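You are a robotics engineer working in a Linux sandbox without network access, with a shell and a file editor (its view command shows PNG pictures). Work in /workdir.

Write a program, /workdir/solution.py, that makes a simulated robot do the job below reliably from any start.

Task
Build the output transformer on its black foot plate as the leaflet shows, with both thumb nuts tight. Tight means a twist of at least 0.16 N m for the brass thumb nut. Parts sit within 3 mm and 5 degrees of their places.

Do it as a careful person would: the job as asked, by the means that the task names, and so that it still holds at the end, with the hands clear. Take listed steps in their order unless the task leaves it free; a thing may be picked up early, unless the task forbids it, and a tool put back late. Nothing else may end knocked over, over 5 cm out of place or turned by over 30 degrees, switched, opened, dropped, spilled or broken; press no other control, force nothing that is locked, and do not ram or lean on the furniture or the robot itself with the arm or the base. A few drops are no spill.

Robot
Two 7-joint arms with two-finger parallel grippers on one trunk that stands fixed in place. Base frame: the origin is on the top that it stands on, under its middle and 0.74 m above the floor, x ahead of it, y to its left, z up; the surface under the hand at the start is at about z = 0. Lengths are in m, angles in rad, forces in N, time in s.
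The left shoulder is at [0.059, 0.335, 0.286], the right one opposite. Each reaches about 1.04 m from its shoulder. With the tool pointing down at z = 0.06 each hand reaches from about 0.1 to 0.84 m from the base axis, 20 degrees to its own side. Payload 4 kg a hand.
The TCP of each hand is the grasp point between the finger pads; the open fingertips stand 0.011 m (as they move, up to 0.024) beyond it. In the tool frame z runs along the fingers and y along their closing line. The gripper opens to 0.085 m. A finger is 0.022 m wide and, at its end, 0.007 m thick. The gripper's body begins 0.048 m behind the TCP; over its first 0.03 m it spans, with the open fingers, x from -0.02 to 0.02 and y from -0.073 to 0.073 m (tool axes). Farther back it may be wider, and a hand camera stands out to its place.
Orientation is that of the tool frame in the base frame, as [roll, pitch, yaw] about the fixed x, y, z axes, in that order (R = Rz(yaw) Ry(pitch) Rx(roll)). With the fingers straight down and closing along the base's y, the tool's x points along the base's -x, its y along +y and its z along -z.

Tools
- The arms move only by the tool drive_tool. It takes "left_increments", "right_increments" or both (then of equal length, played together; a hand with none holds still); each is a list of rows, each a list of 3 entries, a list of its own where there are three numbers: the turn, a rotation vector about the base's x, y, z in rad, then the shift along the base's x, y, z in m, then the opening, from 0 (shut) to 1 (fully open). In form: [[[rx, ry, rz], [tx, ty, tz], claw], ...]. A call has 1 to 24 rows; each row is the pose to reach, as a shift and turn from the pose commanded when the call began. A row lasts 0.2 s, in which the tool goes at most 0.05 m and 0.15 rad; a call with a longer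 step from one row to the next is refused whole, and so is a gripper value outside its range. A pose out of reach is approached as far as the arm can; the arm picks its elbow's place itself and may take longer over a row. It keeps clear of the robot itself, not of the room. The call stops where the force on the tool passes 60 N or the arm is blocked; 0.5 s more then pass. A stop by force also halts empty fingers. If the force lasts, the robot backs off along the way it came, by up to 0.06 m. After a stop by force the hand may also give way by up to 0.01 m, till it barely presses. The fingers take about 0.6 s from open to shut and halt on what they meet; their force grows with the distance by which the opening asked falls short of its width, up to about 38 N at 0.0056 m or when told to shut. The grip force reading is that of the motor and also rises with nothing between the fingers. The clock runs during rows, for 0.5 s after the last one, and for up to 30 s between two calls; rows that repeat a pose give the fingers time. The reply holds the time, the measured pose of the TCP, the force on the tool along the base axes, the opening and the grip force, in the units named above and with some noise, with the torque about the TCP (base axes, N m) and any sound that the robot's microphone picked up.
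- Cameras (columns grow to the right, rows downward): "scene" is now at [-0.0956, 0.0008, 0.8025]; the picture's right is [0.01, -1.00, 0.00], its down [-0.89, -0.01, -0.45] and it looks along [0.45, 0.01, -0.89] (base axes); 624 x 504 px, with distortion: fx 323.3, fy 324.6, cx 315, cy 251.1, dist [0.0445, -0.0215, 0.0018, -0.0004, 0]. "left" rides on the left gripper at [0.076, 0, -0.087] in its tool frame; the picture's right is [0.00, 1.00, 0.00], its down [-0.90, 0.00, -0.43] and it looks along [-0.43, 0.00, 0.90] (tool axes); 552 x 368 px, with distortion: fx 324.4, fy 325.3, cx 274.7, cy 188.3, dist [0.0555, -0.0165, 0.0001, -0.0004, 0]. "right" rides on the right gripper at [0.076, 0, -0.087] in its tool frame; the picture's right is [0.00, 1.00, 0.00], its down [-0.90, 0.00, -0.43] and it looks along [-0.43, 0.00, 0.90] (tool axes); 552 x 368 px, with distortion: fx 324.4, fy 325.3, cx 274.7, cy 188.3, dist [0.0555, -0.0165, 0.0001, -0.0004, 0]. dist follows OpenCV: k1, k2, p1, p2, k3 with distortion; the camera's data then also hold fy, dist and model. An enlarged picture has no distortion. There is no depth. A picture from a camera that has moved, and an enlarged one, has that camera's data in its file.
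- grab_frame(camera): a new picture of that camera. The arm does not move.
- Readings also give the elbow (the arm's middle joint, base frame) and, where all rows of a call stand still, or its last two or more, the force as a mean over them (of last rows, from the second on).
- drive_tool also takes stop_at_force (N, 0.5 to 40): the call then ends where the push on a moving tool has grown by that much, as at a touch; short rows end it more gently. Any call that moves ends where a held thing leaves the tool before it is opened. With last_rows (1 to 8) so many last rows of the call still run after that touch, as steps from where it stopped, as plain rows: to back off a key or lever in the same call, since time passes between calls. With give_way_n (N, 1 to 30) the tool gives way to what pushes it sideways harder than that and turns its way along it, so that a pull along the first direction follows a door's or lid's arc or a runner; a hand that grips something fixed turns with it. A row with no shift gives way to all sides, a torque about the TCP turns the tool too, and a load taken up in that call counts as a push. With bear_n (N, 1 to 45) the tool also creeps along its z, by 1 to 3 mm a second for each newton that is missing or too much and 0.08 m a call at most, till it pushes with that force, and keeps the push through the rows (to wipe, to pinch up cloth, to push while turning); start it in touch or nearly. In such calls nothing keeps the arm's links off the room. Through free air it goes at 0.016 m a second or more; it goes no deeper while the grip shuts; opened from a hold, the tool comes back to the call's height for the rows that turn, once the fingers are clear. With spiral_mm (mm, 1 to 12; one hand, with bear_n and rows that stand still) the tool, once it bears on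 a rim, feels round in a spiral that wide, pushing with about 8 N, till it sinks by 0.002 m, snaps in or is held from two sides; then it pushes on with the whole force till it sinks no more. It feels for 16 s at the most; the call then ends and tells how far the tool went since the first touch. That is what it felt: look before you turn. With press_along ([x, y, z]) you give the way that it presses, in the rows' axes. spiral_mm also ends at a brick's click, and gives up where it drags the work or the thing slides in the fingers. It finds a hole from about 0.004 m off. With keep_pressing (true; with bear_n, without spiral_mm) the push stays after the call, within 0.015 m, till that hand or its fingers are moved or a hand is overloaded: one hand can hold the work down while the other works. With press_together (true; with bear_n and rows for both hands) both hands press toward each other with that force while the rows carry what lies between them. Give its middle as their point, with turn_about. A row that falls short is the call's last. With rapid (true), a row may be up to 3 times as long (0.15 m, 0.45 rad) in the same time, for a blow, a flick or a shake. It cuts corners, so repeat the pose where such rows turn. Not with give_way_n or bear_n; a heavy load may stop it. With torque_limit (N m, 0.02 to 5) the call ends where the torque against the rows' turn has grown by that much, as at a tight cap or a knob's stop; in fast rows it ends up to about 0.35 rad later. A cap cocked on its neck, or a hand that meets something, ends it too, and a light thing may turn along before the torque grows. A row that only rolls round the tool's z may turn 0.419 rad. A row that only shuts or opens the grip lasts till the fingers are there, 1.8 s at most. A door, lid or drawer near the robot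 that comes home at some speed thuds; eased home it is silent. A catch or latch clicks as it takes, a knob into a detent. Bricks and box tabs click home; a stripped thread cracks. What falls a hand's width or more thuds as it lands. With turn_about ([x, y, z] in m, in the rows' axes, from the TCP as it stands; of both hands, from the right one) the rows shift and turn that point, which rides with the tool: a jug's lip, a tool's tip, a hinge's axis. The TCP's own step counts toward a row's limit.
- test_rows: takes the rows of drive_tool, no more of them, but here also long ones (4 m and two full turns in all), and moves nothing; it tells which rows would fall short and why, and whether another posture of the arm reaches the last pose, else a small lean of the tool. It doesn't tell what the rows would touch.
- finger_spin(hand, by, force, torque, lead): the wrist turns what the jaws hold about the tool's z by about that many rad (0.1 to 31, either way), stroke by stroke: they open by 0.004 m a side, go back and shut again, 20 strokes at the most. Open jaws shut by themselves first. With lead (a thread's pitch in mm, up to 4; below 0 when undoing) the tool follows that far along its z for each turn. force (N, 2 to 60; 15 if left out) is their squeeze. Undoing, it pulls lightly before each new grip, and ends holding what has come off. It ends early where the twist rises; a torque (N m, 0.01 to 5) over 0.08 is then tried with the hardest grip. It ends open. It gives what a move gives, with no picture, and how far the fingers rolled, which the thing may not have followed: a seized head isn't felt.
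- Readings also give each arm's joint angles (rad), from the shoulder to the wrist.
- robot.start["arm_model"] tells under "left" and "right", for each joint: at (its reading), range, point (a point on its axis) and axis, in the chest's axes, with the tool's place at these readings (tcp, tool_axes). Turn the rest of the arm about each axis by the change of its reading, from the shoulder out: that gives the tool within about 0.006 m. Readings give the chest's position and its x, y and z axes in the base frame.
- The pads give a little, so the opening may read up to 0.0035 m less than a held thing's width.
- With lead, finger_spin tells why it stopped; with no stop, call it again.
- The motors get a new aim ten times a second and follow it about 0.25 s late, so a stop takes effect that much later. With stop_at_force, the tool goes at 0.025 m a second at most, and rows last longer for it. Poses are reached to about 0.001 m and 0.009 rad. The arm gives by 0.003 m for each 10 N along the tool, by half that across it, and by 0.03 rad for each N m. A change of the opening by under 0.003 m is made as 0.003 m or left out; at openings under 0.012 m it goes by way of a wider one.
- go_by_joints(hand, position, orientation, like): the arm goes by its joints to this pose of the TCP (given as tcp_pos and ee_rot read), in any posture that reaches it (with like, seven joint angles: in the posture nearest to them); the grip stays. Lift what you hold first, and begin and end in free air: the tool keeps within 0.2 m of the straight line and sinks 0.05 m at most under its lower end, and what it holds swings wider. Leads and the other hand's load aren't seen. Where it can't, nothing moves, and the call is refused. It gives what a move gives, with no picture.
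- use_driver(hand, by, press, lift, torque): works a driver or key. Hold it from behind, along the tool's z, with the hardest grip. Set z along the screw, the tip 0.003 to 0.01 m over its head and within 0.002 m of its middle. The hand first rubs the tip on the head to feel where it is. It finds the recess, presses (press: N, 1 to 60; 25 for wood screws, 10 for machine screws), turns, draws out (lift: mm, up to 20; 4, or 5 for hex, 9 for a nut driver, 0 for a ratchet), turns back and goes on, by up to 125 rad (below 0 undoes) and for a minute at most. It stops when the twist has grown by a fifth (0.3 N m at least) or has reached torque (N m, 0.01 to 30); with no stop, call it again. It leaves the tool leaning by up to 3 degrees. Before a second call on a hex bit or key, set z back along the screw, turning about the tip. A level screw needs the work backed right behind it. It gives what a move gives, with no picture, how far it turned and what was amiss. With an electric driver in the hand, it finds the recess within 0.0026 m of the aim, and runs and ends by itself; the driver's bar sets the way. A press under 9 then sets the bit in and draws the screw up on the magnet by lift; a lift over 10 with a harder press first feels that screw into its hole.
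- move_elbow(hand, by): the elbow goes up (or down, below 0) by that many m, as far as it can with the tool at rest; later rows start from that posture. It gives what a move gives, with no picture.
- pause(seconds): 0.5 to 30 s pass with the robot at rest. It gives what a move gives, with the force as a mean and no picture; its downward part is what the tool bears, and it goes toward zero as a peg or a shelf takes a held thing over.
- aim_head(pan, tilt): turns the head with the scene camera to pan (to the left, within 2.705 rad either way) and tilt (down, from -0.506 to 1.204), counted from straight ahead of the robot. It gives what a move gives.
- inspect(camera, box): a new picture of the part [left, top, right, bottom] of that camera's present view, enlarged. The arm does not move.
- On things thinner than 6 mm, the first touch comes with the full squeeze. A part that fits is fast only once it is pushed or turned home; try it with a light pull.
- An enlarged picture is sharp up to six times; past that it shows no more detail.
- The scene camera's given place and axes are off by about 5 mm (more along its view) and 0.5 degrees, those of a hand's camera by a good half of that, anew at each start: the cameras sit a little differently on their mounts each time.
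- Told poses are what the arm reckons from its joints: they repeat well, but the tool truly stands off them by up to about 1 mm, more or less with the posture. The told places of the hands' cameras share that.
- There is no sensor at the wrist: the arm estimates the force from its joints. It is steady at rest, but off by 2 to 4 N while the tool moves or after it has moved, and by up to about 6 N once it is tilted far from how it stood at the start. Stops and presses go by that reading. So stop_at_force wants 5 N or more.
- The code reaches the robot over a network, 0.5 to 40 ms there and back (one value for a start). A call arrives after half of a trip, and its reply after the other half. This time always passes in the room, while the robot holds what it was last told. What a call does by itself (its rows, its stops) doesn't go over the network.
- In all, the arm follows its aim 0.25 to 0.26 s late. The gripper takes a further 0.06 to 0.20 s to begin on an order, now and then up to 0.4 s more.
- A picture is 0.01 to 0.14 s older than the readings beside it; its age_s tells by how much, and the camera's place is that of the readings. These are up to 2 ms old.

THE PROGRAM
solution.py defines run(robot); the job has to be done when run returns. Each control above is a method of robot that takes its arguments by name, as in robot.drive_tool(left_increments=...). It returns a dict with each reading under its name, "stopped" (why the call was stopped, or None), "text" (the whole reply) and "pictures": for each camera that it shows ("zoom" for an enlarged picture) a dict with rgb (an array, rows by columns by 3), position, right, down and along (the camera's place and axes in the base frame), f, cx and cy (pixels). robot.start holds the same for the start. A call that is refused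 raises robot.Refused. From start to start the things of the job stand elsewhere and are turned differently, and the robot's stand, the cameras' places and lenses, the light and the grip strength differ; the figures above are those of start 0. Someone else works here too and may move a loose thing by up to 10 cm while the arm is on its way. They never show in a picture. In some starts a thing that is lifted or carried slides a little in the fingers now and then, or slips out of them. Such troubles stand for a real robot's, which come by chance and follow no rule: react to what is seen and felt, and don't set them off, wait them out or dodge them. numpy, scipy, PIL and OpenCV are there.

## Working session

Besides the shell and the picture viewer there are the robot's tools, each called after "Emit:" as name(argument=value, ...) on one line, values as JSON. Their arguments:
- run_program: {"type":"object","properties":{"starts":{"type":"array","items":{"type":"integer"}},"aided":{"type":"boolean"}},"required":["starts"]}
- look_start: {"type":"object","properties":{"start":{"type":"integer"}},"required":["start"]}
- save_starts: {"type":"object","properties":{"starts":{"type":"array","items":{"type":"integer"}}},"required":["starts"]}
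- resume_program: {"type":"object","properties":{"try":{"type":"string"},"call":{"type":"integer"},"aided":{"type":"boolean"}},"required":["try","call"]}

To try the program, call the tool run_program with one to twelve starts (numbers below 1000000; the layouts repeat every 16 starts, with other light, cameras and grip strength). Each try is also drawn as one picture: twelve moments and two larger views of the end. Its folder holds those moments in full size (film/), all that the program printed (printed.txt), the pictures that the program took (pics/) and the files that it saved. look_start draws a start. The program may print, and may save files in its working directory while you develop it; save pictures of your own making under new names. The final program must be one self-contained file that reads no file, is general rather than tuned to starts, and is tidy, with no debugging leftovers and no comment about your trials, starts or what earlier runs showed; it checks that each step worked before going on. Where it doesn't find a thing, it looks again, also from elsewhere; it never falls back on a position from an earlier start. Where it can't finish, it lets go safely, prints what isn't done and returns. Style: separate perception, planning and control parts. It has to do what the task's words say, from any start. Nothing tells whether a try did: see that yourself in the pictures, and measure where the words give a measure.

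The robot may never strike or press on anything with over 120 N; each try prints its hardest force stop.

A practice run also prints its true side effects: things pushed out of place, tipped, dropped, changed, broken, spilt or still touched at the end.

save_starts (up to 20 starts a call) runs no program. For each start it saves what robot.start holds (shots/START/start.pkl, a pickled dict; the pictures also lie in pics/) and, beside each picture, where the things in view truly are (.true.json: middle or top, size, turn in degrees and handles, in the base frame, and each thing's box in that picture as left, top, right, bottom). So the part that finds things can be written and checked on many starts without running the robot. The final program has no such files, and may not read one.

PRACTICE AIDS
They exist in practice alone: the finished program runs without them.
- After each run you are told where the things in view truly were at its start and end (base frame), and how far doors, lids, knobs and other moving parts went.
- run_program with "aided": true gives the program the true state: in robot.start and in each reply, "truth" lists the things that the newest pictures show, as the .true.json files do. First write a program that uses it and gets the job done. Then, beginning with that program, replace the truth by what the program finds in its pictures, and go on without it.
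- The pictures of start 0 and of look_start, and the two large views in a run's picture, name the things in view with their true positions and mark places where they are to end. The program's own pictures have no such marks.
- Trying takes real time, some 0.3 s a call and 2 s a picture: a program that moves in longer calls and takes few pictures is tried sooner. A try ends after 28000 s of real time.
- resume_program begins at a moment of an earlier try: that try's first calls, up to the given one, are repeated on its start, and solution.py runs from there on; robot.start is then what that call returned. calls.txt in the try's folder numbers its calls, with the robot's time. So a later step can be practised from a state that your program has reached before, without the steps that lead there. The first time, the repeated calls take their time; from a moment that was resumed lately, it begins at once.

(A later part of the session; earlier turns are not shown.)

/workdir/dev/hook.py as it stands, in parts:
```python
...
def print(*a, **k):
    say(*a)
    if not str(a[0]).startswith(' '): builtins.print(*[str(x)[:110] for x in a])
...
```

Emit:
run_program(starts=[17,18,24,25,27,28,29,31])

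```text
start 17: the program ran to its end; ended at 1294 s after 679 calls; force stops 0; side effects: none; picture: runs/032_start17/film.png
truly, at the start (base frame, m): three-legged core middle [0.249, 0.181, 0.037], turned 142.0 degrees; insulating washer middle [0.275, -0.267, 0.024], turned -90.0 degrees; red coil middle [0.344, 0.349, 0.006], turned -16.0 degrees; insulating washer middle [0.36, -0.267, 0.024], turned -90.0 degrees; yellow coil middle [0.352, 0.151, 0.015], turned 9.0 degrees; insulating washer middle [0.445, -0.267, 0.024], turned -90.0 degrees; red coil middle [0.472, 0.212, 0.015], turned -168.0 degrees; core bar middle [0.105, 0.197, 0.007], turned 49.0 degrees; steel clamp middle [0.435, 0.085, 0.022], turned -90.0 degrees; ceramic spacer middle [0.312, -0.36, 0.008], turned -15.0 degrees; ceramic spacer middle [0.245, -0.16, 0.017], turned 47.0 degrees; brown terminal board middle [0.435, -0.095, 0.028], turned -90.0 degrees; brass thumb nut middle [0.291, -0.126, 0.016], turned 12.0 degrees; brass thumb nut middle [0.212, 0.069, 0.011], turned -160.0 degrees; transformer leaflet middle [0.624, 0.03, 0.133], turned -90.0 degrees; transformer kit board middle [0.36, -0.005, 0.012], turned -90.0 degrees
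truly, at the end (base frame, m): three-legged core middle [0.3, -0.005, 0.043], turned 89.0 degrees; red coil middle [0.3, -0.005, 0.064], turned -90.0 degrees; yellow coil middle [0.3, -0.005, 0.05], turned -90.0 degrees; red coil middle [0.299, -0.005, 0.037], turned 89.0 degrees; steel clamp middle [0.3, -0.004, 0.084], turned -90.0 degrees; ceramic spacer middle [0.3, -0.062, 0.097], turned 83.0 degrees; brown terminal board middle [0.299, -0.005, 0.109], turned -91.0 degrees; brass thumb nut middle [0.299, -0.063, 0.115], turned -68.0 degrees; brass thumb nut middle [0.301, 0.053, 0.116], turned 104.0 degrees
The transformer is built and both thumb nuts are tight.
sim 1294 s, real 1282 s

start 18: the program ran to its end; ended at 1301 s after 677 calls; force stops 0; side effects: none; picture: runs/032_start18/film.png
truly, at the start (base frame, m): three-legged core middle [0.353, 0.342, 0.033], turned -46.0 degrees; insulating washer middle [0.275, -0.267, 0.024], turned -90.0 degrees; red coil middle [0.41, 0.205, 0.015], turned 94.0 degrees; insulating washer middle [0.36, -0.267, 0.024], turned -90.0 degrees; yellow coil middle [0.441, 0.335, 0.01], turned 69.0 degrees; insulating washer middle [0.445, -0.267, 0.024], turned -90.0 degrees; red coil middle [0.324, 0.17, 0.015], turned -12.0 degrees; core bar middle [0.21, 0.118, 0.014], turned -1.0 degrees; steel clamp middle [0.435, 0.085, 0.022], turned -90.0 degrees; ceramic spacer middle [0.237, 0.039, 0.017], turned 67.0 degrees; ceramic spacer middle [0.245, -0.119, 0.017], turned -36.0 degrees; brown terminal board middle [0.435, -0.095, 0.028], turned -90.0 degrees; brass thumb nut middle [0.488, 0.103, 0.016], turned -44.0 degrees; brass thumb nut middle [0.327, -0.164, 0.016], turned -105.0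 degrees; transformer leaflet middle [0.645, 0.01, 0.133], turned -91.0 degrees; transformer kit board middle [0.36, -0.005, 0.012], turned -90.0 degrees
truly, at the end (base frame, m): three-legged core middle [0.299, -0.004, 0.043], turned -90.0 degrees; red coil middle [0.3, -0.005, 0.064], turned 90.0 degrees; yellow coil middle [0.3, -0.005, 0.05], turned 90.0 degrees; red coil middle [0.299, -0.005, 0.037], turned -90.0 degrees; steel clamp middle [0.299, -0.004, 0.084], turned -90.0 degrees; ceramic spacer middle [0.299, -0.062, 0.097], turned -22.0 degrees; brown terminal board middle [0.299, -0.005, 0.109], turned -90.0 degrees; brass thumb nut middle [0.3, 0.054, 0.116], turned -105.0 degrees; brass thumb nut middle [0.299, -0.062, 0.115], turned -163.0 degrees
The transformer is built and both thumb nuts are tight.
sim 1301 s, real 1358 s

start 24: the program ran to its end; ended at 1799 s after 849 calls; force stops 0; side effects: none; picture: runs/032_start24/film.png
truly, at the start (base frame, m): three-legged core middle [0.219, 0.433, 0.037], turned -149.0 degrees; insulating washer middle [0.225, -0.067, 0.024], turned -90.0 degrees; insulating washer middle [0.31, -0.067, 0.024], turned -90.0 degrees; yellow coil middle [0.459, 0.477, 0.012], turned -92.0 degrees; insulating washer middle [0.395, -0.067, 0.024], turned -90.0 degrees; red coil middle [0.343, 0.547, 0.006], turned 64.0 degrees; core bar middle [0.463, 0.329, 0.011], turned -90.0 degrees; steel clamp middle [0.385, 0.285, 0.022], turned -90.0 degrees; ceramic spacer middle [0.38, -0.126, 0.007], turned -180.0 degrees; ceramic spacer middle [0.457, 0.163, 0.008], turned -84.0 degrees; brown terminal board middle [0.385, 0.105, 0.028], turned -90.0 degrees; brass thumb nut middle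 [0.219, 0.083, 0.016], turned -122.0 degrees; brass thumb nut middle [0.342, 0.269, 0.016], turned 79.0 degrees; steel thumb nut middle [0.195, 0.733, 0.119], turned -90.0 degrees; power supply leaflet middle [0.528, 0.795, 0.133], turned -90.0 degrees; bulged capacitor middle [0.2, 0.61, 0.035], turned -90.0 degrees
truly, at the end (base frame, m): three-legged core middle [0.25, 0.196, 0.043], turned 89.0 degrees; red coil middle [0.25, 0.195, 0.037], turned -91.0 degrees; yellow coil middle [0.25, 0.196, 0.05], turned -91.0 degrees; red coil middle [0.251, 0.196, 0.064], turned -91.0 degrees; core bar middle [0.25, 0.195, 0.078], turned -91.0 degrees; steel clamp middle [0.25, 0.196, 0.084], turned -91.0 degrees; ceramic spacer middle [0.25, 0.138, 0.097], turned 174.0 degrees; brown terminal board middle [0.25, 0.195, 0.109], turned -91.0 degrees; brass thumb nut middle [0.249, 0.137, 0.115], turned 160.0 degrees; brass thumb nut middle [0.251, 0.253, 0.116], turned 54.0 degrees
Setback: the core bar isn't where it was seen
Setback: the jaws didn't close on the core bar
Setback: the jaws didn't close on the spacer
Setback: the spacer isn't where it was seen
The transformer is built and both thumb nuts are tight.
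sim 1798 s, real 1859 s

start 25: the program ran to its end; ended at 1448 s after 724 calls; force stops 0; side effects: none; picture: runs/032_start25/film.png
truly, at the start (base frame, m): three-legged core middle [0.295, 0.323, 0.037], turned 72.0 degrees; insulating washer middle [0.275, -0.117, 0.024], turned -90.0 degrees; red coil middle [0.341, 0.499, 0.006], turned 142.0 degrees; insulating washer middle [0.36, -0.117, 0.024], turned -90.0 degrees; yellow coil middle [0.376, 0.269, 0.015], turned 177.0 degrees; insulating washer middle [0.445, -0.117, 0.024], turned -90.0 degrees; red coil middle [0.472, 0.434, 0.015], turned 95.0 degrees; core bar middle [0.227, 0.42, 0.016], turned -154.0 degrees; steel clamp middle [0.435, 0.235, 0.022], turned -90.0 degrees; ceramic spacer middle [0.154, 0.253, 0.008], turned -116.0 degrees; ceramic spacer middle [0.47, -0.051, 0.017], turned -85.0 degrees; brown terminal board middle [0.435, 0.055, 0.028], turned -90.0 degrees; brass thumb nut middle [0.073, 0.088, 0.007], turned 17.0 degrees; brass thumb nut middle [0.176, 0.036, 0.007], turned -41.0 degrees; transformer kit board middle [0.36, 0.145, 0.012], turned -90.0 degrees; bulged capacitor middle [0.25, 0.56, 0.035], turned -90.0 degrees
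truly, at the end (base frame, m): three-legged core middle [0.3, 0.145, 0.043], turned 89.0 degrees; red coil middle [0.3, 0.145, 0.064], turned 89.0 degrees; yellow coil middle [0.3, 0.144, 0.05], turned 89.0 degrees; red coil middle [0.3, 0.145, 0.037], turned 89.0 degrees; steel clamp middle [0.3, 0.145, 0.084], turned -91.0 degrees; ceramic spacer middle [0.299, 0.088, 0.097], turned -75.0 degrees; brown terminal board middle [0.3, 0.146, 0.109], turned -91.0 degrees; brass thumb nut middle [0.299, 0.087, 0.115], turned -55.0 degrees; brass thumb nut middle [0.301, 0.203, 0.116], turned -71.0 degrees
Setback: the core bar doesn't sit right
Setback: the right arm stopped short: None
The transformer is built and both thumb nuts are tight.
sim 1448 s, real 1462 s

start 27: the program ran to its end; ended at 1397 s after 698 calls; force stops 0; side effects: none; picture: runs/032_start27/film.png
truly, at the start (base frame, m): three-legged core middle [0.561, 0.3, 0.028], turned -111.0 degrees; insulating washer middle [0.275, -0.267, 0.024], turned -90.0 degrees; red coil middle [0.14, 0.07, 0.006], turned 115.0 degrees; insulating washer middle [0.36, -0.267, 0.024], turned -90.0 degrees; yellow coil middle [0.245, 0.155, 0.015], turned -6.0 degrees; insulating washer middle [0.445, -0.267, 0.024], turned -90.0 degrees; red coil middle [0.468, 0.239, 0.015], turned -95.0 degrees; core bar middle [0.425, 0.324, 0.007], turned 1.0 degrees; steel clamp middle [0.435, 0.085, 0.022], turned -90.0 degrees; ceramic spacer middle [0.326, -0.189, 0.017], turned 117.0 degrees; ceramic spacer middle [0.23, -0.014, 0.017], turned -81.0 degrees; brown terminal board middle [0.435, -0.095, 0.028], turned -90.0 degrees; brass thumb nut middle [0.354, -0.113, 0.016], turned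 146.0 degrees; brass thumb nut middle [0.509, -0.218, 0.009], turned 70.0 degrees; transformer leaflet middle [0.635, -0.005, 0.133], turned -90.0 degrees; transformer kit board middle [0.36, -0.005, 0.012], turned -90.0 degrees
truly, at the end (base frame, m): three-legged core middle [0.3, -0.004, 0.043], turned -90.0 degrees; yellow coil middle [0.3, -0.004, 0.05], turned -90.0 degrees; red coil middle [0.3, -0.004, 0.064], turned -91.0 degrees; core bar middle [0.301, -0.005, 0.078], turned -91.0 degrees; steel clamp middle [0.3, -0.005, 0.084], turned -91.0 degrees; ceramic spacer middle [0.299, -0.062, 0.097], turned 151.0 degrees; brown terminal board middle [0.299, -0.004, 0.109], turned -91.0 degrees; brass thumb nut middle [0.301, 0.054, 0.116], turned 66.0 degrees; brass thumb nut middle [0.299, -0.062, 0.116], turned 78.0 degrees
The transformer is built and both thumb nuts are tight.
sim 1397 s, real 1464 s

start 28: the program ran to its end; ended at 1547 s after 768 calls; force stops 0; side effects: none; picture: runs/032_start28/film.png
truly, at the start (base frame, m): three-legged core middle [0.208, 0.37, 0.037], turned 89.0 degrees; insulating washer middle [0.225, -0.067, 0.024], turned -90.0 degrees; red coil middle [0.467, 0.505, 0.011], turned -20.0 degrees; insulating washer middle [0.31, -0.067, 0.024], turned -90.0 degrees; yellow coil middle [0.348, 0.527, 0.011], turned 34.0 degrees; insulating washer middle [0.395, -0.067, 0.024], turned -90.0 degrees; red coil middle [0.421, 0.403, 0.015], turned -96.0 degrees; core bar middle [0.3, 0.355, 0.016], turned -90.0 degrees; steel clamp middle [0.385, 0.285, 0.022], turned -90.0 degrees; ceramic spacer middle [0.337, 0.006, 0.017], turned 162.0 degrees; ceramic spacer middle [0.392,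 -0.007, 0.017], turned -155.0 degrees; brown terminal board middle [0.385, 0.105, 0.028], turned -90.0 degrees; brass thumb nut middle [0.465, 0.074, 0.007], turned -5.0 degrees; brass thumb nut middle [0.179, 0.294, 0.016], turned -9.0 degrees; transformer leaflet middle [0.585, 0.195, 0.133], turned -90.0 degrees; transformer kit board middle [0.31, 0.195, 0.012], turned -90.0 degrees
truly, at the end (base frame, m): three-legged core middle [0.25, 0.195, 0.043], turned 89.0 degrees; red coil middle [0.25, 0.195, 0.064], turned 89.0 degrees; yellow coil middle [0.251, 0.196, 0.05], turned 89.0 degrees; red coil middle [0.25, 0.195, 0.037], turned -91.0 degrees; steel clamp middle [0.251, 0.195, 0.084], turned -91.0 degrees; brown terminal board middle [0.25, 0.196, 0.109], turned -91.0 degrees; brass thumb nut middle [0.249, 0.137, 0.115], turned -80.0 degrees; brass thumb nut middle [0.251, 0.253, 0.116], turned -14.0 degrees
Setback: the jaws didn't close on the red coil
Setback: the red coil isn't where it was seen
The transformer is built and both thumb nuts are tight.
sim 1547 s, real 1561 s

start 29: the program ran to its end; ended at 1504 s after 753 calls; force stops 0; side effects: none; picture: runs/032_start29/film.png
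truly, at the start (base frame, m): three-legged core middle [0.324, 0.177, 0.037], turned 100.0 degrees; insulating washer middle [0.275, -0.267, 0.024], turned -90.0 degrees; red coil middle [0.355, 0.318, 0.012], turned -165.0 degrees; insulating washer middle [0.36, -0.267, 0.024], turned -90.0 degrees; yellow coil middle [0.155, 0.241, 0.006], turned 124.0 degrees; insulating washer middle [0.445, -0.267, 0.024], turned -90.0 degrees; red coil middle [0.527, 0.318, 0.006], turned 12.0 degrees; core bar middle [0.208, -0.061, 0.013], turned 118.0 degrees; steel clamp middle [0.435, 0.085, 0.022], turned -90.0 degrees; ceramic spacer middle [0.331, -0.355, 0.008], turned -91.0 degrees; ceramic spacer middle [0.176, 0.122, 0.008], turned -14.0 degrees; brown terminal board middle [0.435, -0.095, 0.028], turned -90.0 degrees; brass thumb nut middle [0.18, -0.225, 0.007], turned 84.0 degrees; brass thumb nut middle [0.23, -0.178, 0.016], turned -156.0 degrees; transformer leaflet middle [0.621, 0.042, 0.133], turned -89.0 degrees; transformer kit board middle [0.36, -0.005, 0.012], turned -90.0 degrees
truly, at the end (base frame, m): three-legged core middle [0.3, -0.005, 0.043], turned 89.0 degrees; red coil middle [0.301, -0.004, 0.037], turned 89.0 degrees; yellow coil middle [0.301, -0.004, 0.05], turned 89.0 degrees; red coil middle [0.301, -0.005, 0.064], turned -91.0 degrees; steel clamp middle [0.3, -0.005, 0.084], turned -91.0 degrees; ceramic spacer middle [0.299, -0.062, 0.097], turned -57.0 degrees; brown terminal board middle [0.299, -0.004, 0.109], turned -91.0 degrees; brass thumb nut middle [0.299, -0.062, 0.116], turned 108.0 degrees; brass thumb nut middle [0.301, 0.054, 0.116], turned 161.0 degrees
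The transformer is built and both thumb nuts are tight.
sim 1504 s, real 1581 s

start 31: the program ran to its end; ended at 1520 s after 697 calls; force stops 0; side effects: none; picture: runs/032_start31/film.png
truly, at the start (base frame, m): three-legged core middle [0.247, 0.311, 0.037], turned 58.0 degrees; insulating washer middle [0.275, -0.117, 0.024], turned -90.0 degrees; red coil middle [0.547, 0.481, 0.006], turned 146.0 degrees; insulating washer middle [0.36, -0.117, 0.024], turned -90.0 degrees; yellow coil middle [0.268, 0.423, 0.015], turned 165.0 degrees; insulating washer middle [0.445, -0.117, 0.024], turned -90.0 degrees; red coil middle [0.328, 0.333, 0.015], turned -174.0 degrees; core bar middle [0.372, 0.5, 0.007], turned -56.0 degrees; steel clamp middle [0.435, 0.235, 0.022], turned -90.0 degrees; ceramic spacer middle [0.34, -0.061, 0.017], turned 124.0 degrees; ceramic spacer middle [0.252, 0.248, 0.017], turned 71.0 degrees; brown terminal board middle [0.435, 0.055, 0.028], turned -90.0 degrees; brass thumb nut middle [0.323, -0.202, 0.007], turned -9.0 degrees; brass thumb nut middle [0.361, 0.218, 0.016], turned 96.0 degrees; transformer leaflet middle [0.626, 0.162, 0.133], turned -91.0 degrees; yellow duster middle [0.295, -0.306, 0.018], its own corners [[0.342, -0.28, 0.001], [0.383, -0.357, 0.012], [0.207, -0.313, 0.001], [0.188, -0.232, 0.002]], 24% lying open
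truly, at the end (base frame, m): three-legged core middle [0.296, 0.148, 0.043], turned 89.0 degrees; red coil middle [0.296, 0.148, 0.064], turned 89.0 degrees; yellow coil middle [0.296, 0.148, 0.05], turned 89.0 degrees; red coil middle [0.297, 0.148, 0.037], turned 89.0 degrees; core bar middle [0.297, 0.148, 0.078], turned -91.0 degrees; steel clamp middle [0.296, 0.147, 0.084], turned -91.0 degrees; ceramic spacer middle [0.295, 0.09, 0.097], turned 127.0 degrees; brown terminal board middle [0.296, 0.148, 0.109], turned -91.0 degrees; brass thumb nut middle [0.296, 0.09, 0.116], turned 11.0 degrees; brass thumb nut middle [0.297, 0.206, 0.115], turned -97.0 degrees
The transformer is built and both thumb nuts are tight.
sim 1520 s, real 1561 s
```

```bash
cd /workdir; cp -r src /tmp/src_032; grep -n -E "find_known|STEP|SETBACK|gap|spun" runs/032_start31/log.txt | cut -c1-190
```

```text
48: 107.6 STEP 0 core 51
56: 132.5    find_known #49 q0.73 at [299.72 144.6    0.69] moved [-0.29 -0.4   0.38 -1.06  2.04  1.53] 1.5s
66: 151.4    find_known #55 q0.79 at [299.6  145.14  43.5 ] moved [-0.19  0.49 -0.18 -0.33 -0.78  0.92] 1.3s
68: 151.4 STEP 1 washer 86
76: 169.8    find_known #61 q0.80 at [299.64 144.92  43.62] moved [ 0.03 -0.22  0.12  0.05 -0.55 -0.43] 0.5s
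86: 188.0    find_known #67 q0.71 at [299.36 144.35  31.32] moved [-0.28 -0.55  0.59  0.85 -0.82 -6.23] 0.7s
89: 188.0 STEP 2 red coil 120
97: 215.0    find_known #75 q0.90 at [299.71 145.35  43.45] moved [ 0.11  0.21 -0.06  1.89 -0.73 -5.42] 1.4s
107: 232.2    find_known #81 q0.75 at [300.18 144.94  37.54] moved [ 0.47 -0.41  0.2  -0.64 -0.62  4.39] 0.5s
109: 232.2 STEP 3 washer 155
117: 253.4    find_known #87 q0.84 at [299.8  145.01  43.82] moved [ 0.2  -0.13  0.32  6.46  1.04 -5.42] 0.6s
127: 270.4    find_known #93 q0.82 at [299.73 144.77  44.24] moved [ -0.08  -0.24  -0.09  -1.68  -2.66 -10.83] 0.4s
129: 270.4 STEP 4 yellow coil 190
137: 292.5    find_known #99 q0.87 at [299.59 145.28  43.48] moved [-0.02  0.14 -0.03  1.53 -0.04 -5.39] 1.3s
147: 308.9    find_known #105 q0.71 at [299.84 145.33  50.57] moved [ 0.25  0.05 -0.1  -0.88 -0.63  3.77] 0.6s
149: 308.9 STEP 5 washer 225
157: 330.0    find_known #111 q0.79 at [299.63 144.58  43.59] moved [ 0.02 -0.56  0.08 -0.75  1.6  -4.71] 0.5s
167: 346.2    find_known #117 q0.76 at [299.68 144.68  57.49] moved [ 0.02  0.07  0.1   0.88 -0.69  4.72] 0.9s
169: 346.2 STEP 6 red coil 260
182: 384.0 STEP 6 red coil 281
190: 407.1    find_known #127 q0.78 at [299.56 144.72  43.36] moved [-0.04 -0.43 -0.14 -2.38  2.56 -3.44] 0.5s
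200: 422.6    find_known #133 q0.81 at [299.66 144.73  63.77] moved [ 0.03 -0.07 -0.09 -0.4  -1.3  -2.96] 0.8s
202: 422.6 STEP 7 core bar 317
210: 445.3    find_known #139 q0.84 at [300.07 144.98   0.04] moved [ 0.06 -0.02 -0.27 -3.19 -0.05  0.35] 0.8s
220: 459.6    find_known #145 q0.95 at [300.16 145.09  77.35] moved [ 0.13 -0.16 -0.69  0.99 -3.32 -1.9 ] 0.6s
223: 459.6 STEP 8 clamp 353
231: 478.1    find_known #153 q0.82 at [299.85 145.09   0.93] moved [-0.16  0.09  0.62 -0.05  0.75 -0.01] 1.4s
241: 497.7    find_known #161 q0.85 at [299.68 144.49  88.4 ] moved [-0.19 -0.62  0.48 -3.12 -3.07  5.14] 0.7s
244: 497.7 STEP 9 spacer 395
252: 524.9    find_known #173 q0.78 at [299.61 145.12   0.46] moved [-0.4   0.12  0.15  1.36  2.59 -0.1 ] 0.5s
262: 540.4    find_known #179 q0.96 at [299.68 202.86  97.53] moved [-0.11 -0.14  0.   -0.9  -1.58 -0.  ] 0.5s
264: 540.4 STEP 10 spacer 431
272: 561.9    find_known #185 q0.82 at [299.71 144.87   1.01] moved [-0.3  -0.13  0.7  -1.95  2.18  1.3 ] 0.5s
282: 577.2    find_known #191 q0.97 at [299.43  86.83  97.68] moved [-0.55 -0.25 -0.45  0.53 -1.06  0.01] 0.3s
284: 577.2 STEP 11 terminal board 466
292: 600.3    find_known #197 q0.95 at [299.92 145.14   1.45] moved [-0.1   0.14  1.14  0.98 -0.6   0.51] 2.5s
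302: 619.2    find_known #205 q0.88 at [300.22 145.29 107.77] moved [ 0.42  0.24 -0.67 -0.77  1.75  4.35] 1.5s
305: 619.2 STEP 12 thumb nut 509
313: 646.4    find_known #217 q0.81 at [300.32 145.06   1.24] moved [ 0.31  0.06  0.93 -0.    0.25  4.24] 0.6s
325: 714.9    spun 3.8 None 15.359
328: 735.3    gap 3.7 -2.39
329: 735.3 STEP 13 thumb nut 545
337: 756.2    find_known #227 q0.76 at [299.75 145.02   1.28] moved [-0.27  0.02  0.98  0.01  1.04 -0.41] 0.5s
349: 828.6    spun 3.8 None 16.755
353: 860.4    gap 3.4 -2.55
354: 860.4 STEP 14 fasten 584
358: 930.0    spun 2.8 None 16.755
361: 955.5    gap 0.9 -2.55
365:1024.5    spun 3.1 None 15.359
368:1039.5    gap 1.4 -2.39
372:1064.4    spun 0.8 None 5.027
375:1075.6    gap 0.7 -2.39
379:1141.6    spun 2 None 12.217
382:1163.0    gap -0.1 -2.39
386:1232.4    spun 2 None 8.535
389:1247.1    gap 0.3 -2.55
393:1316.4    spun 2 None 12.217
396:1330.7    gap 0.2 -2.39
401:1403.5    spun 2 the twist at the wrist rose to the torque asked for 8.639
404:1424.2    gap 0.4 -2.55
408:1500.5    spun 2 None 12.235
411:1515.0    gap 0.0 -2.39
```

View /workdir/runs/032_start31/film.png

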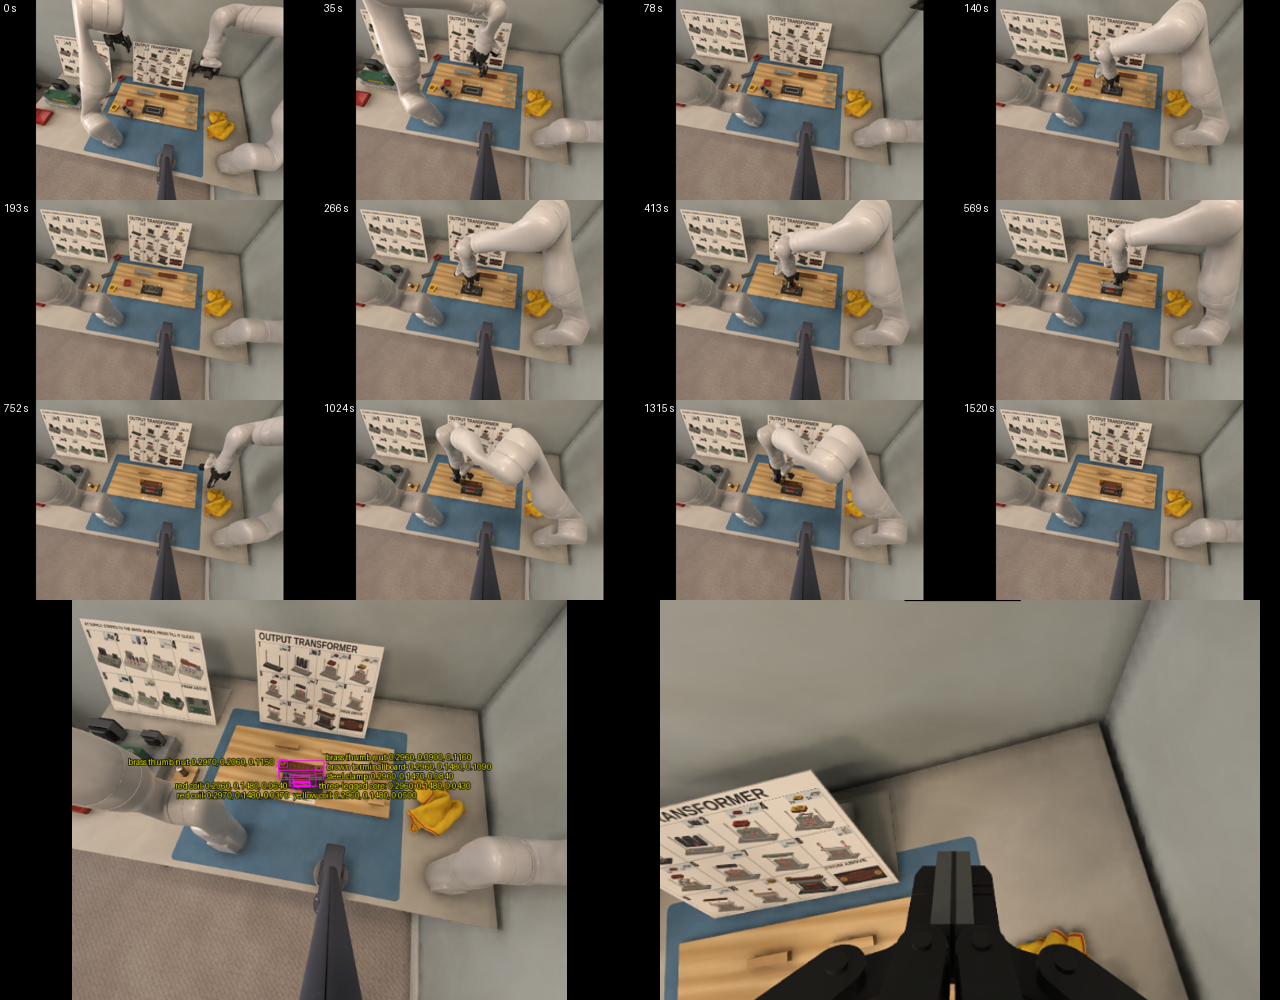

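```bash
cd /workdir && sed -n '320,415p' runs/032_start31/log.txt | grep -v -E "aim error|find_in_hand|follow" | cut -c1-260
```

```text
 653.9      [535] drive_tool r {'stop_at_force': 5} [300.  203.  148.7] F [0.8, -0.4, 0.3] w 0.0236 q3 -0.01 stopped in row 8 (right hand): the force on the tool changed by as much as was asked; the commanded pose now lies on the row's line, as far along as th
 653.9    touch [-0.24 -0.18  5.3 ]
 714.0    SPIN right [ 1.14  0.79 -0.01  1.19  0.01  1.17 -0.36] -> [ 1.4   0.82  0.53  1.22 -0.42  1.21 -2.88] elbow [0.1178, -0.0261, 0.571] strokes 6
 714.9      [537] drive_tool r  [300.2 203.5 166.1] F [0.4, 0.5, -1.3] w 0.0353 [ 1.41  0.8   0.54  1.19 -0.41  1.25 -2.88] 
 714.9    spun 3.8 None 15.359
 728.6      [541] drive_tool r {'stop_at_force': 7} [300.5 202.4 150.3] F [0.8, -1.3, 0.7] w 0.0 q3 -0.03 stopped in row 15 (right hand): the force on the tool changed by as much as was asked; the commanded pose now lies on the row's line, as far along as the 
 734.6      [544] drive_tool r {'stop_at_force': 7} [300.6 165.9 138.6] F [0.0, -0.9, 3.7] w 0.0 q3 -0.03 
 735.3    gap 3.7 -2.39
 735.3 STEP 13 thumb nut 545
 735.3    plan thumb nut 1 ('right', 'cost 0.15', 'tilt 0', 'yaw 75', 'open 35', array([ 0.  ,  0.  , 25.17])) 0.5s
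 742.4    plan thumb nut 1 ('right', 'cost 0.06', 'tilt 0', 'yaw 75', 'open 35', array([ 0.  ,  0.  , 25.17])) 0.3s
 749.0      [553] drive_tool r {'stop_at_force': 9} [ 324.5 -202.3   32.9] F [0.4, 0.0, -0.1] w 0.0353 q3 -0.02 
 756.2    find_known #227 q0.76 at [299.75 145.02   1.28] moved [-0.27  0.02  0.98  0.01  1.04 -0.41] 0.5s
 764.3      [571] drive_tool r {'stop_at_force': 5} [300.3  86.9 147.5] F [0.0, -1.1, -0.2] w 0.0236 q3 -0.05 stopped in row 8 (right hand): the force on the tool changed by as much as was asked; the commanded pose now lies on the row's line, as far along as t
 764.3    touch [ 0.02 -0.29  5.08]
 827.7    SPIN right [ 1.    0.57 -0.05  1.62  0.02  0.96  0.5 ] -> [ 1.63  0.74  1.    1.66 -0.69  1.13 -3.06] elbow [0.0518, -0.043, 0.594] strokes 6
 828.6      [573] drive_tool r  [300.2  87.2 163.3] F [-0.6, -0.5, -1.4] w 0.0353 [ 1.65  0.73  1.04  1.64 -0.69  1.18 -3.06] 
 828.6    spun 3.8 None 16.755
 829.4      [574] drive_tool r  [300.2  87.1 165.9] F [-0.3, -0.8, -2.0] w 0.0353 [ 1.65  0.72  1.05  1.63 -0.69  1.19 -3.06] 
 853.9      [580] drive_tool r {'stop_at_force': 7} [299.9  85.8 149.9] F [0.1, -0.9, 1.3] w 0.0 q3 -0.05 stopped in row 17 (right hand): the force on the tool changed by as much as was asked; the commanded pose now lies on the row's line, as far along as the 
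 859.7      [583] drive_tool r {'stop_at_force': 7} [301.  123.2 138.5] F [0.0, -1.3, 4.7] w 0.0 q3 -0.05 
 860.4    gap 3.4 -2.55
 860.4 STEP 14 fasten 584
 865.4      [589] drive_tool r {'stop_at_force': 9} [299.7  86.7 143.6] F [0.7, -0.5, -0.1] w 0.0347 q3 -0.03 
 929.1    SPIN right [ 1.03  0.57 -0.03  1.63  0.02  0.94  0.5 ] -> [ 1.64  0.76  1.02  1.66 -0.71  1.15 -3.06] elbow [0.0481, -0.038, 0.5891] strokes 6
 930.0      [591] drive_tool r  [300.2  86.3 161.1] F [-0.8, -0.3, -1.6] w 0.0353 [ 1.66  0.74  1.07  1.64 -0.71  1.2  -3.06] 
 930.0    spun 2.8 None 16.755
 930.7      [592] drive_tool r  [300.1  86.3 165.6] F [0.0, 0.0, -2.3] w 0.0353 [ 1.67  0.74  1.08  1.63 -0.7   1.21 -3.06] 
 954.8      [599] drive_tool r {'stop_at_force': 7} [300.7  87.  147.4] F [-1.4, -1.5, 5.0] w 0.0 q3 -0.04 
 955.5    gap 0.9 -2.55
 962.7      [605] drive_tool r {'stop_at_force': 9} [300.5 202.5 143.8] F [0.2, 0.0, 0.5] w 0.0347 q3 -0.01 
1023.6    SPIN right [ 1.14  0.79 -0.01  1.21  0.01  1.15 -0.37] -> [ 1.42  0.83  0.55  1.23 -0.42  1.2  -2.88] elbow [0.1141, -0.0232, 0.5691] strokes 6
1024.5      [607] drive_tool r  [300.1 203.  161.8] F [0.4, -0.4, -1.8] w 0.0353 [ 1.42  0.81  0.55  1.2  -0.41  1.24 -2.89] 
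1024.5    spun 3.1 None 15.359
1025.2      [608] drive_tool r  [300.3 203.1 164.6] F [0.0, 0.2, -2.2] w 0.0353 [ 1.42  0.8   0.56  1.2  -0.41  1.24 -2.89] 
1038.8      [613] drive_tool r {'stop_at_force': 7} [300.4 203.  148. ] F [0.0, -2.0, 5.1] w 0.0 q3 -0.03 
1039.5    gap 1.4 -2.39
1042.7      [617] drive_tool r {'stop_at_force': 9} [299.9 202.6 141.2] F [1.6, 0.6, 0.1] w 0.0347 q3 -0.03 
1063.5    SPIN right [ 1.13  0.79 -0.03  1.21  0.03  1.15 -0.38] -> [ 1.31  0.8   0.34  1.22 -0.27  1.17 -2.06] elbow [0.143, -0.0381, 0.5771] strokes 3
1064.4      [619] drive_tool r  [300.6 202.7 160.1] F [0.6, 1.0, -1.4] w 0.0357 [ 1.31  0.78  0.35  1.19 -0.26  1.22 -2.07] 
1064.4    spun 0.8 None 5.027
1065.1      [620] drive_tool r  [300.4 202.8 166. ] F [-0.3, -0.3, -1.9] w 0.0357 [ 1.31  0.78  0.35  1.18 -0.26  1.23 -2.07] 
1074.9      [624] drive_tool r {'stop_at_force': 7} [300.8 202.7 147.3] F [-0.6, -0.9, 2.2] w 0.0 q3 -0.03 
1075.6    gap 0.7 -2.39
1078.1      [627] drive_tool r {'stop_at_force': 9} [300.8 202.7 141.2] F [0.1, -0.8, 0.7] w 0.0347 q3 -0.03 
1140.7    SPIN right [ 1.13  0.79 -0.03  1.21  0.03  1.15 -0.38] -> [ 1.55  0.92  0.88  1.22 -0.68  1.31 -3.06] elbow [0.0739, 0.0069, 0.5381] strokes 6
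1141.6      [629] drive_tool r  [299.9 202.5 158.6] F [-0.7, -1.2, -1.8] w 0.0353 [ 1.56  0.91  0.92  1.2  -0.69  1.36 -3.06] 
1141.6    spun 2 None 12.217
1142.3      [630] drive_tool r  [300.2 202.1 164.9] F [1.5, 0.2, -0.6] w 0.0353 [ 1.56  0.9   0.92  1.19 -0.68  1.37 -3.06] 
1162.3      [636] drive_tool r {'stop_at_force': 7} [300.  202.3 146.5] F [-0.2, 0.0, 2.3] w 0.0 q3 -0.02 
1163.0    gap -0.1 -2.39
1170.2      [642] drive_tool r {'stop_at_force': 9} [300.5  86.3 141.2] F [-1.1, 0.4, -0.5] w 0.0347 q3 -0.04 
1231.4    SPIN right [ 1.01  0.58 -0.04  1.63  0.02  0.93  0.5 ] -> [ 1.54  0.67  0.79  1.66 -0.54  1.03 -2.09] elbow [0.0762, -0.0649, 0.612] strokes 7
1232.4      [644] drive_tool r  [300.2  87.2 159. ] F [-1.4, -0.1, -1.2] w 0.0353 [ 1.55  0.65  0.81  1.64 -0.52  1.08 -2.11] 
1232.4    spun 2 None 8.535
1233.1      [645] drive_tool r  [299.8  86.7 165.2] F [-0.3, -0.9, -2.4] w 0.0353 [ 1.55  0.64  0.81  1.63 -0.51  1.09 -2.12] 
1246.4      [650] drive_tool r {'stop_at_force': 7} [300.7  87.3 146.8] F [-0.2, -1.2, 3.6] w 0.0 q3 -0.04 
1247.1    gap 0.3 -2.55
1254.3      [656] drive_tool r {'stop_at_force': 9} [300.3 202.9 139.7] F [-0.3, -0.7, 0.5] w 0.0347 q3 0.01 
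1315.5    SPIN right [ 1.15  0.79  0.01  1.21 -0.    1.14 -0.36] -> [ 1.4   0.82  0.51  1.24 -0.4   1.17 -2.85] elbow [0.12, -0.0269, 0.571] strokes 5
1316.4      [658] drive_tool r  [301.5 203.3 158.1] F [-0.9, -0.9, -1.8] w 0.0353 [ 1.4   0.8   0.51  1.22 -0.39  1.21 -2.85] 
1316.4    spun 2 None 12.217
1317.1      [659] drive_tool r  [301.  203.1 165.5] F [0.5, -0.7, -2.6] w 0.0353 [ 1.4   0.79  0.52  1.21 -0.39  1.23 -2.86] 
1330.0      [664] drive_tool r {'stop_at_force': 7} [300.  203.1 146.8] F [-0.7, -1.1, 3.4] w 0.0 q3 -0.01 
1330.7    gap 0.2 -2.39
1337.9      [670] drive_tool r {'stop_at_force': 9} [300.8  86.6 140.5] F [0.6, -0.4, 0.2] w 0.0347 q3 -0.04 
1402.5    SPIN right [ 1.02  0.58 -0.04  1.63  0.03  0.93  0.49] -> [ 1.7   0.81  1.12  1.66 -0.78  1.18 -0.51] elbow [0.03, -0.022, 0.5721] strokes 7
1402.5      [671] finger_spin r  [296.2  89.9 138.9] F [0.4, 0.0, -1.5] w 0.0353 [ 1.7   0.81  1.12  1.66 -0.78  1.18 -0.51] the twist at the wrist rose to the torque asked for
1403.5      [672] drive_tool r  [296.3  89.6 156.7] F [-0.5, 0.5, -0.8] w 0.0353 [ 1.7   0.78  1.13  1.64 -0.75  1.22 -0.53] 
1403.5    spun 2 the twist at the wrist rose to the torque asked for 8.639
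1404.2      [673] drive_tool r  [296.2  89.9 165.4] F [0.6, -0.9, -1.0] w 0.0353 [ 1.71  0.77  1.14  1.63 -0.74  1.23 -0.55] 
1423.5      [680] drive_tool r {'stop_at_force': 7} [300.6  86.6 146.9] F [0.0, -0.3, 3.4] w 0.0 q3 -0.04 
1424.2    gap 0.4 -2.55
1431.4      [686] drive_tool r {'stop_at_force': 9} [300.2 202.5 140.7] F [-0.2, -0.6, -0.2] w 0.0347 q3 0.01 
1499.5    SPIN right [ 1.15  0.79  0.01  1.21 -0.01  1.14 -0.36] -> [ 1.41  0.82  0.52  1.22 -0.39  1.19 -2.88] elbow [0.1151, -0.0241, 0.569] strokes 6
1500.5      [688] drive_tool r  [296.9 205.9 160.2] F [-1.0, -0.3, -0.6] w 0.0353 [ 1.41  0.81  0.52  1.2  -0.38  1.23 -2.88] 
1500.5    spun 2 None 12.235
1501.2      [689] drive_tool r  [296.7 205.7 165.2] F [0.2, 0.0, -0.6] w 0.0353 [ 1.41  0.8   0.52  1.19 -0.38  1.24 -2.89] 
1514.3      [694] drive_tool r {'stop_at_force': 7} [300.2 202.6 146.6] F [-0.2, -0.4, 3.2] w 0.0 q3 -0.02 
1515.0    gap 0.0 -2.39
1515.0 The transformer is built and both thumb nuts are tight.
1519.6 sim 1520 s, real 1561 s
```

```bash
cd /workdir && ls runs/032_start31/ runs/032_start31/film | head -60; cat runs/032_start31/printed.txt | tail -3
```

```text
runs/032_start31/:
args
calls.txt
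film
film.png
fits
log.txt
pics
printed.txt
solution.py
state_0_51.pkl
state_10_431.pkl
state_11_466.pkl
state_12_509.pkl
state_13_545.pkl
state_14_584.pkl
state_1_86.pkl
state_2_120.pkl
state_3_155.pkl
state_4_190.pkl
state_5_225.pkl
state_6_260.pkl
state_6_281.pkl
state_7_317.pkl
state_8_353.pkl
state_9_395.pkl

runs/032_start31/film:
00_0s.png
01_35s.png
02_78s.png
03_140s.png
04_193s.png
05_266s.png
06_413s.png
07_569s.png
08_752s.png
09_1024s.png
10_1315s.png
11_1520s.png
The transformer is built and both thumb nuts are tight.
sim 1520 s, real 1561 s
```

```bash
cd /workdir && python - <<'E'
import cv2,numpy as np
fs=['08_752s','09_1024s','10_1315s','11_1520s']
ims=[cv2.imread(f'runs/032_start31/film/{f}.png') for f in fs]; print(ims[0].shape)
h,w=ims[0].shape[:2]
c=[cv2.resize(i[int(h*.25):int(h*.62),int(w*.22):int(w*.82)],None,fx=800/(w*.6),fy=800/(w*.6),interpolation=cv2.INTER_CUBIC) for i in ims]
d=np.clip(128+2*(c[3].astype(int)-c[0]),0,255).astype(np.uint8)
d2=np.clip(128+2*(c[2].astype(int)-c[0]),0,255).astype(np.uint8)
cv2.imwrite('/tmp/a.png',np.vstack([np.hstack([c[0],c[3]]),np.hstack([d2,d])]))
E
```

```text
(400, 640, 3)
```

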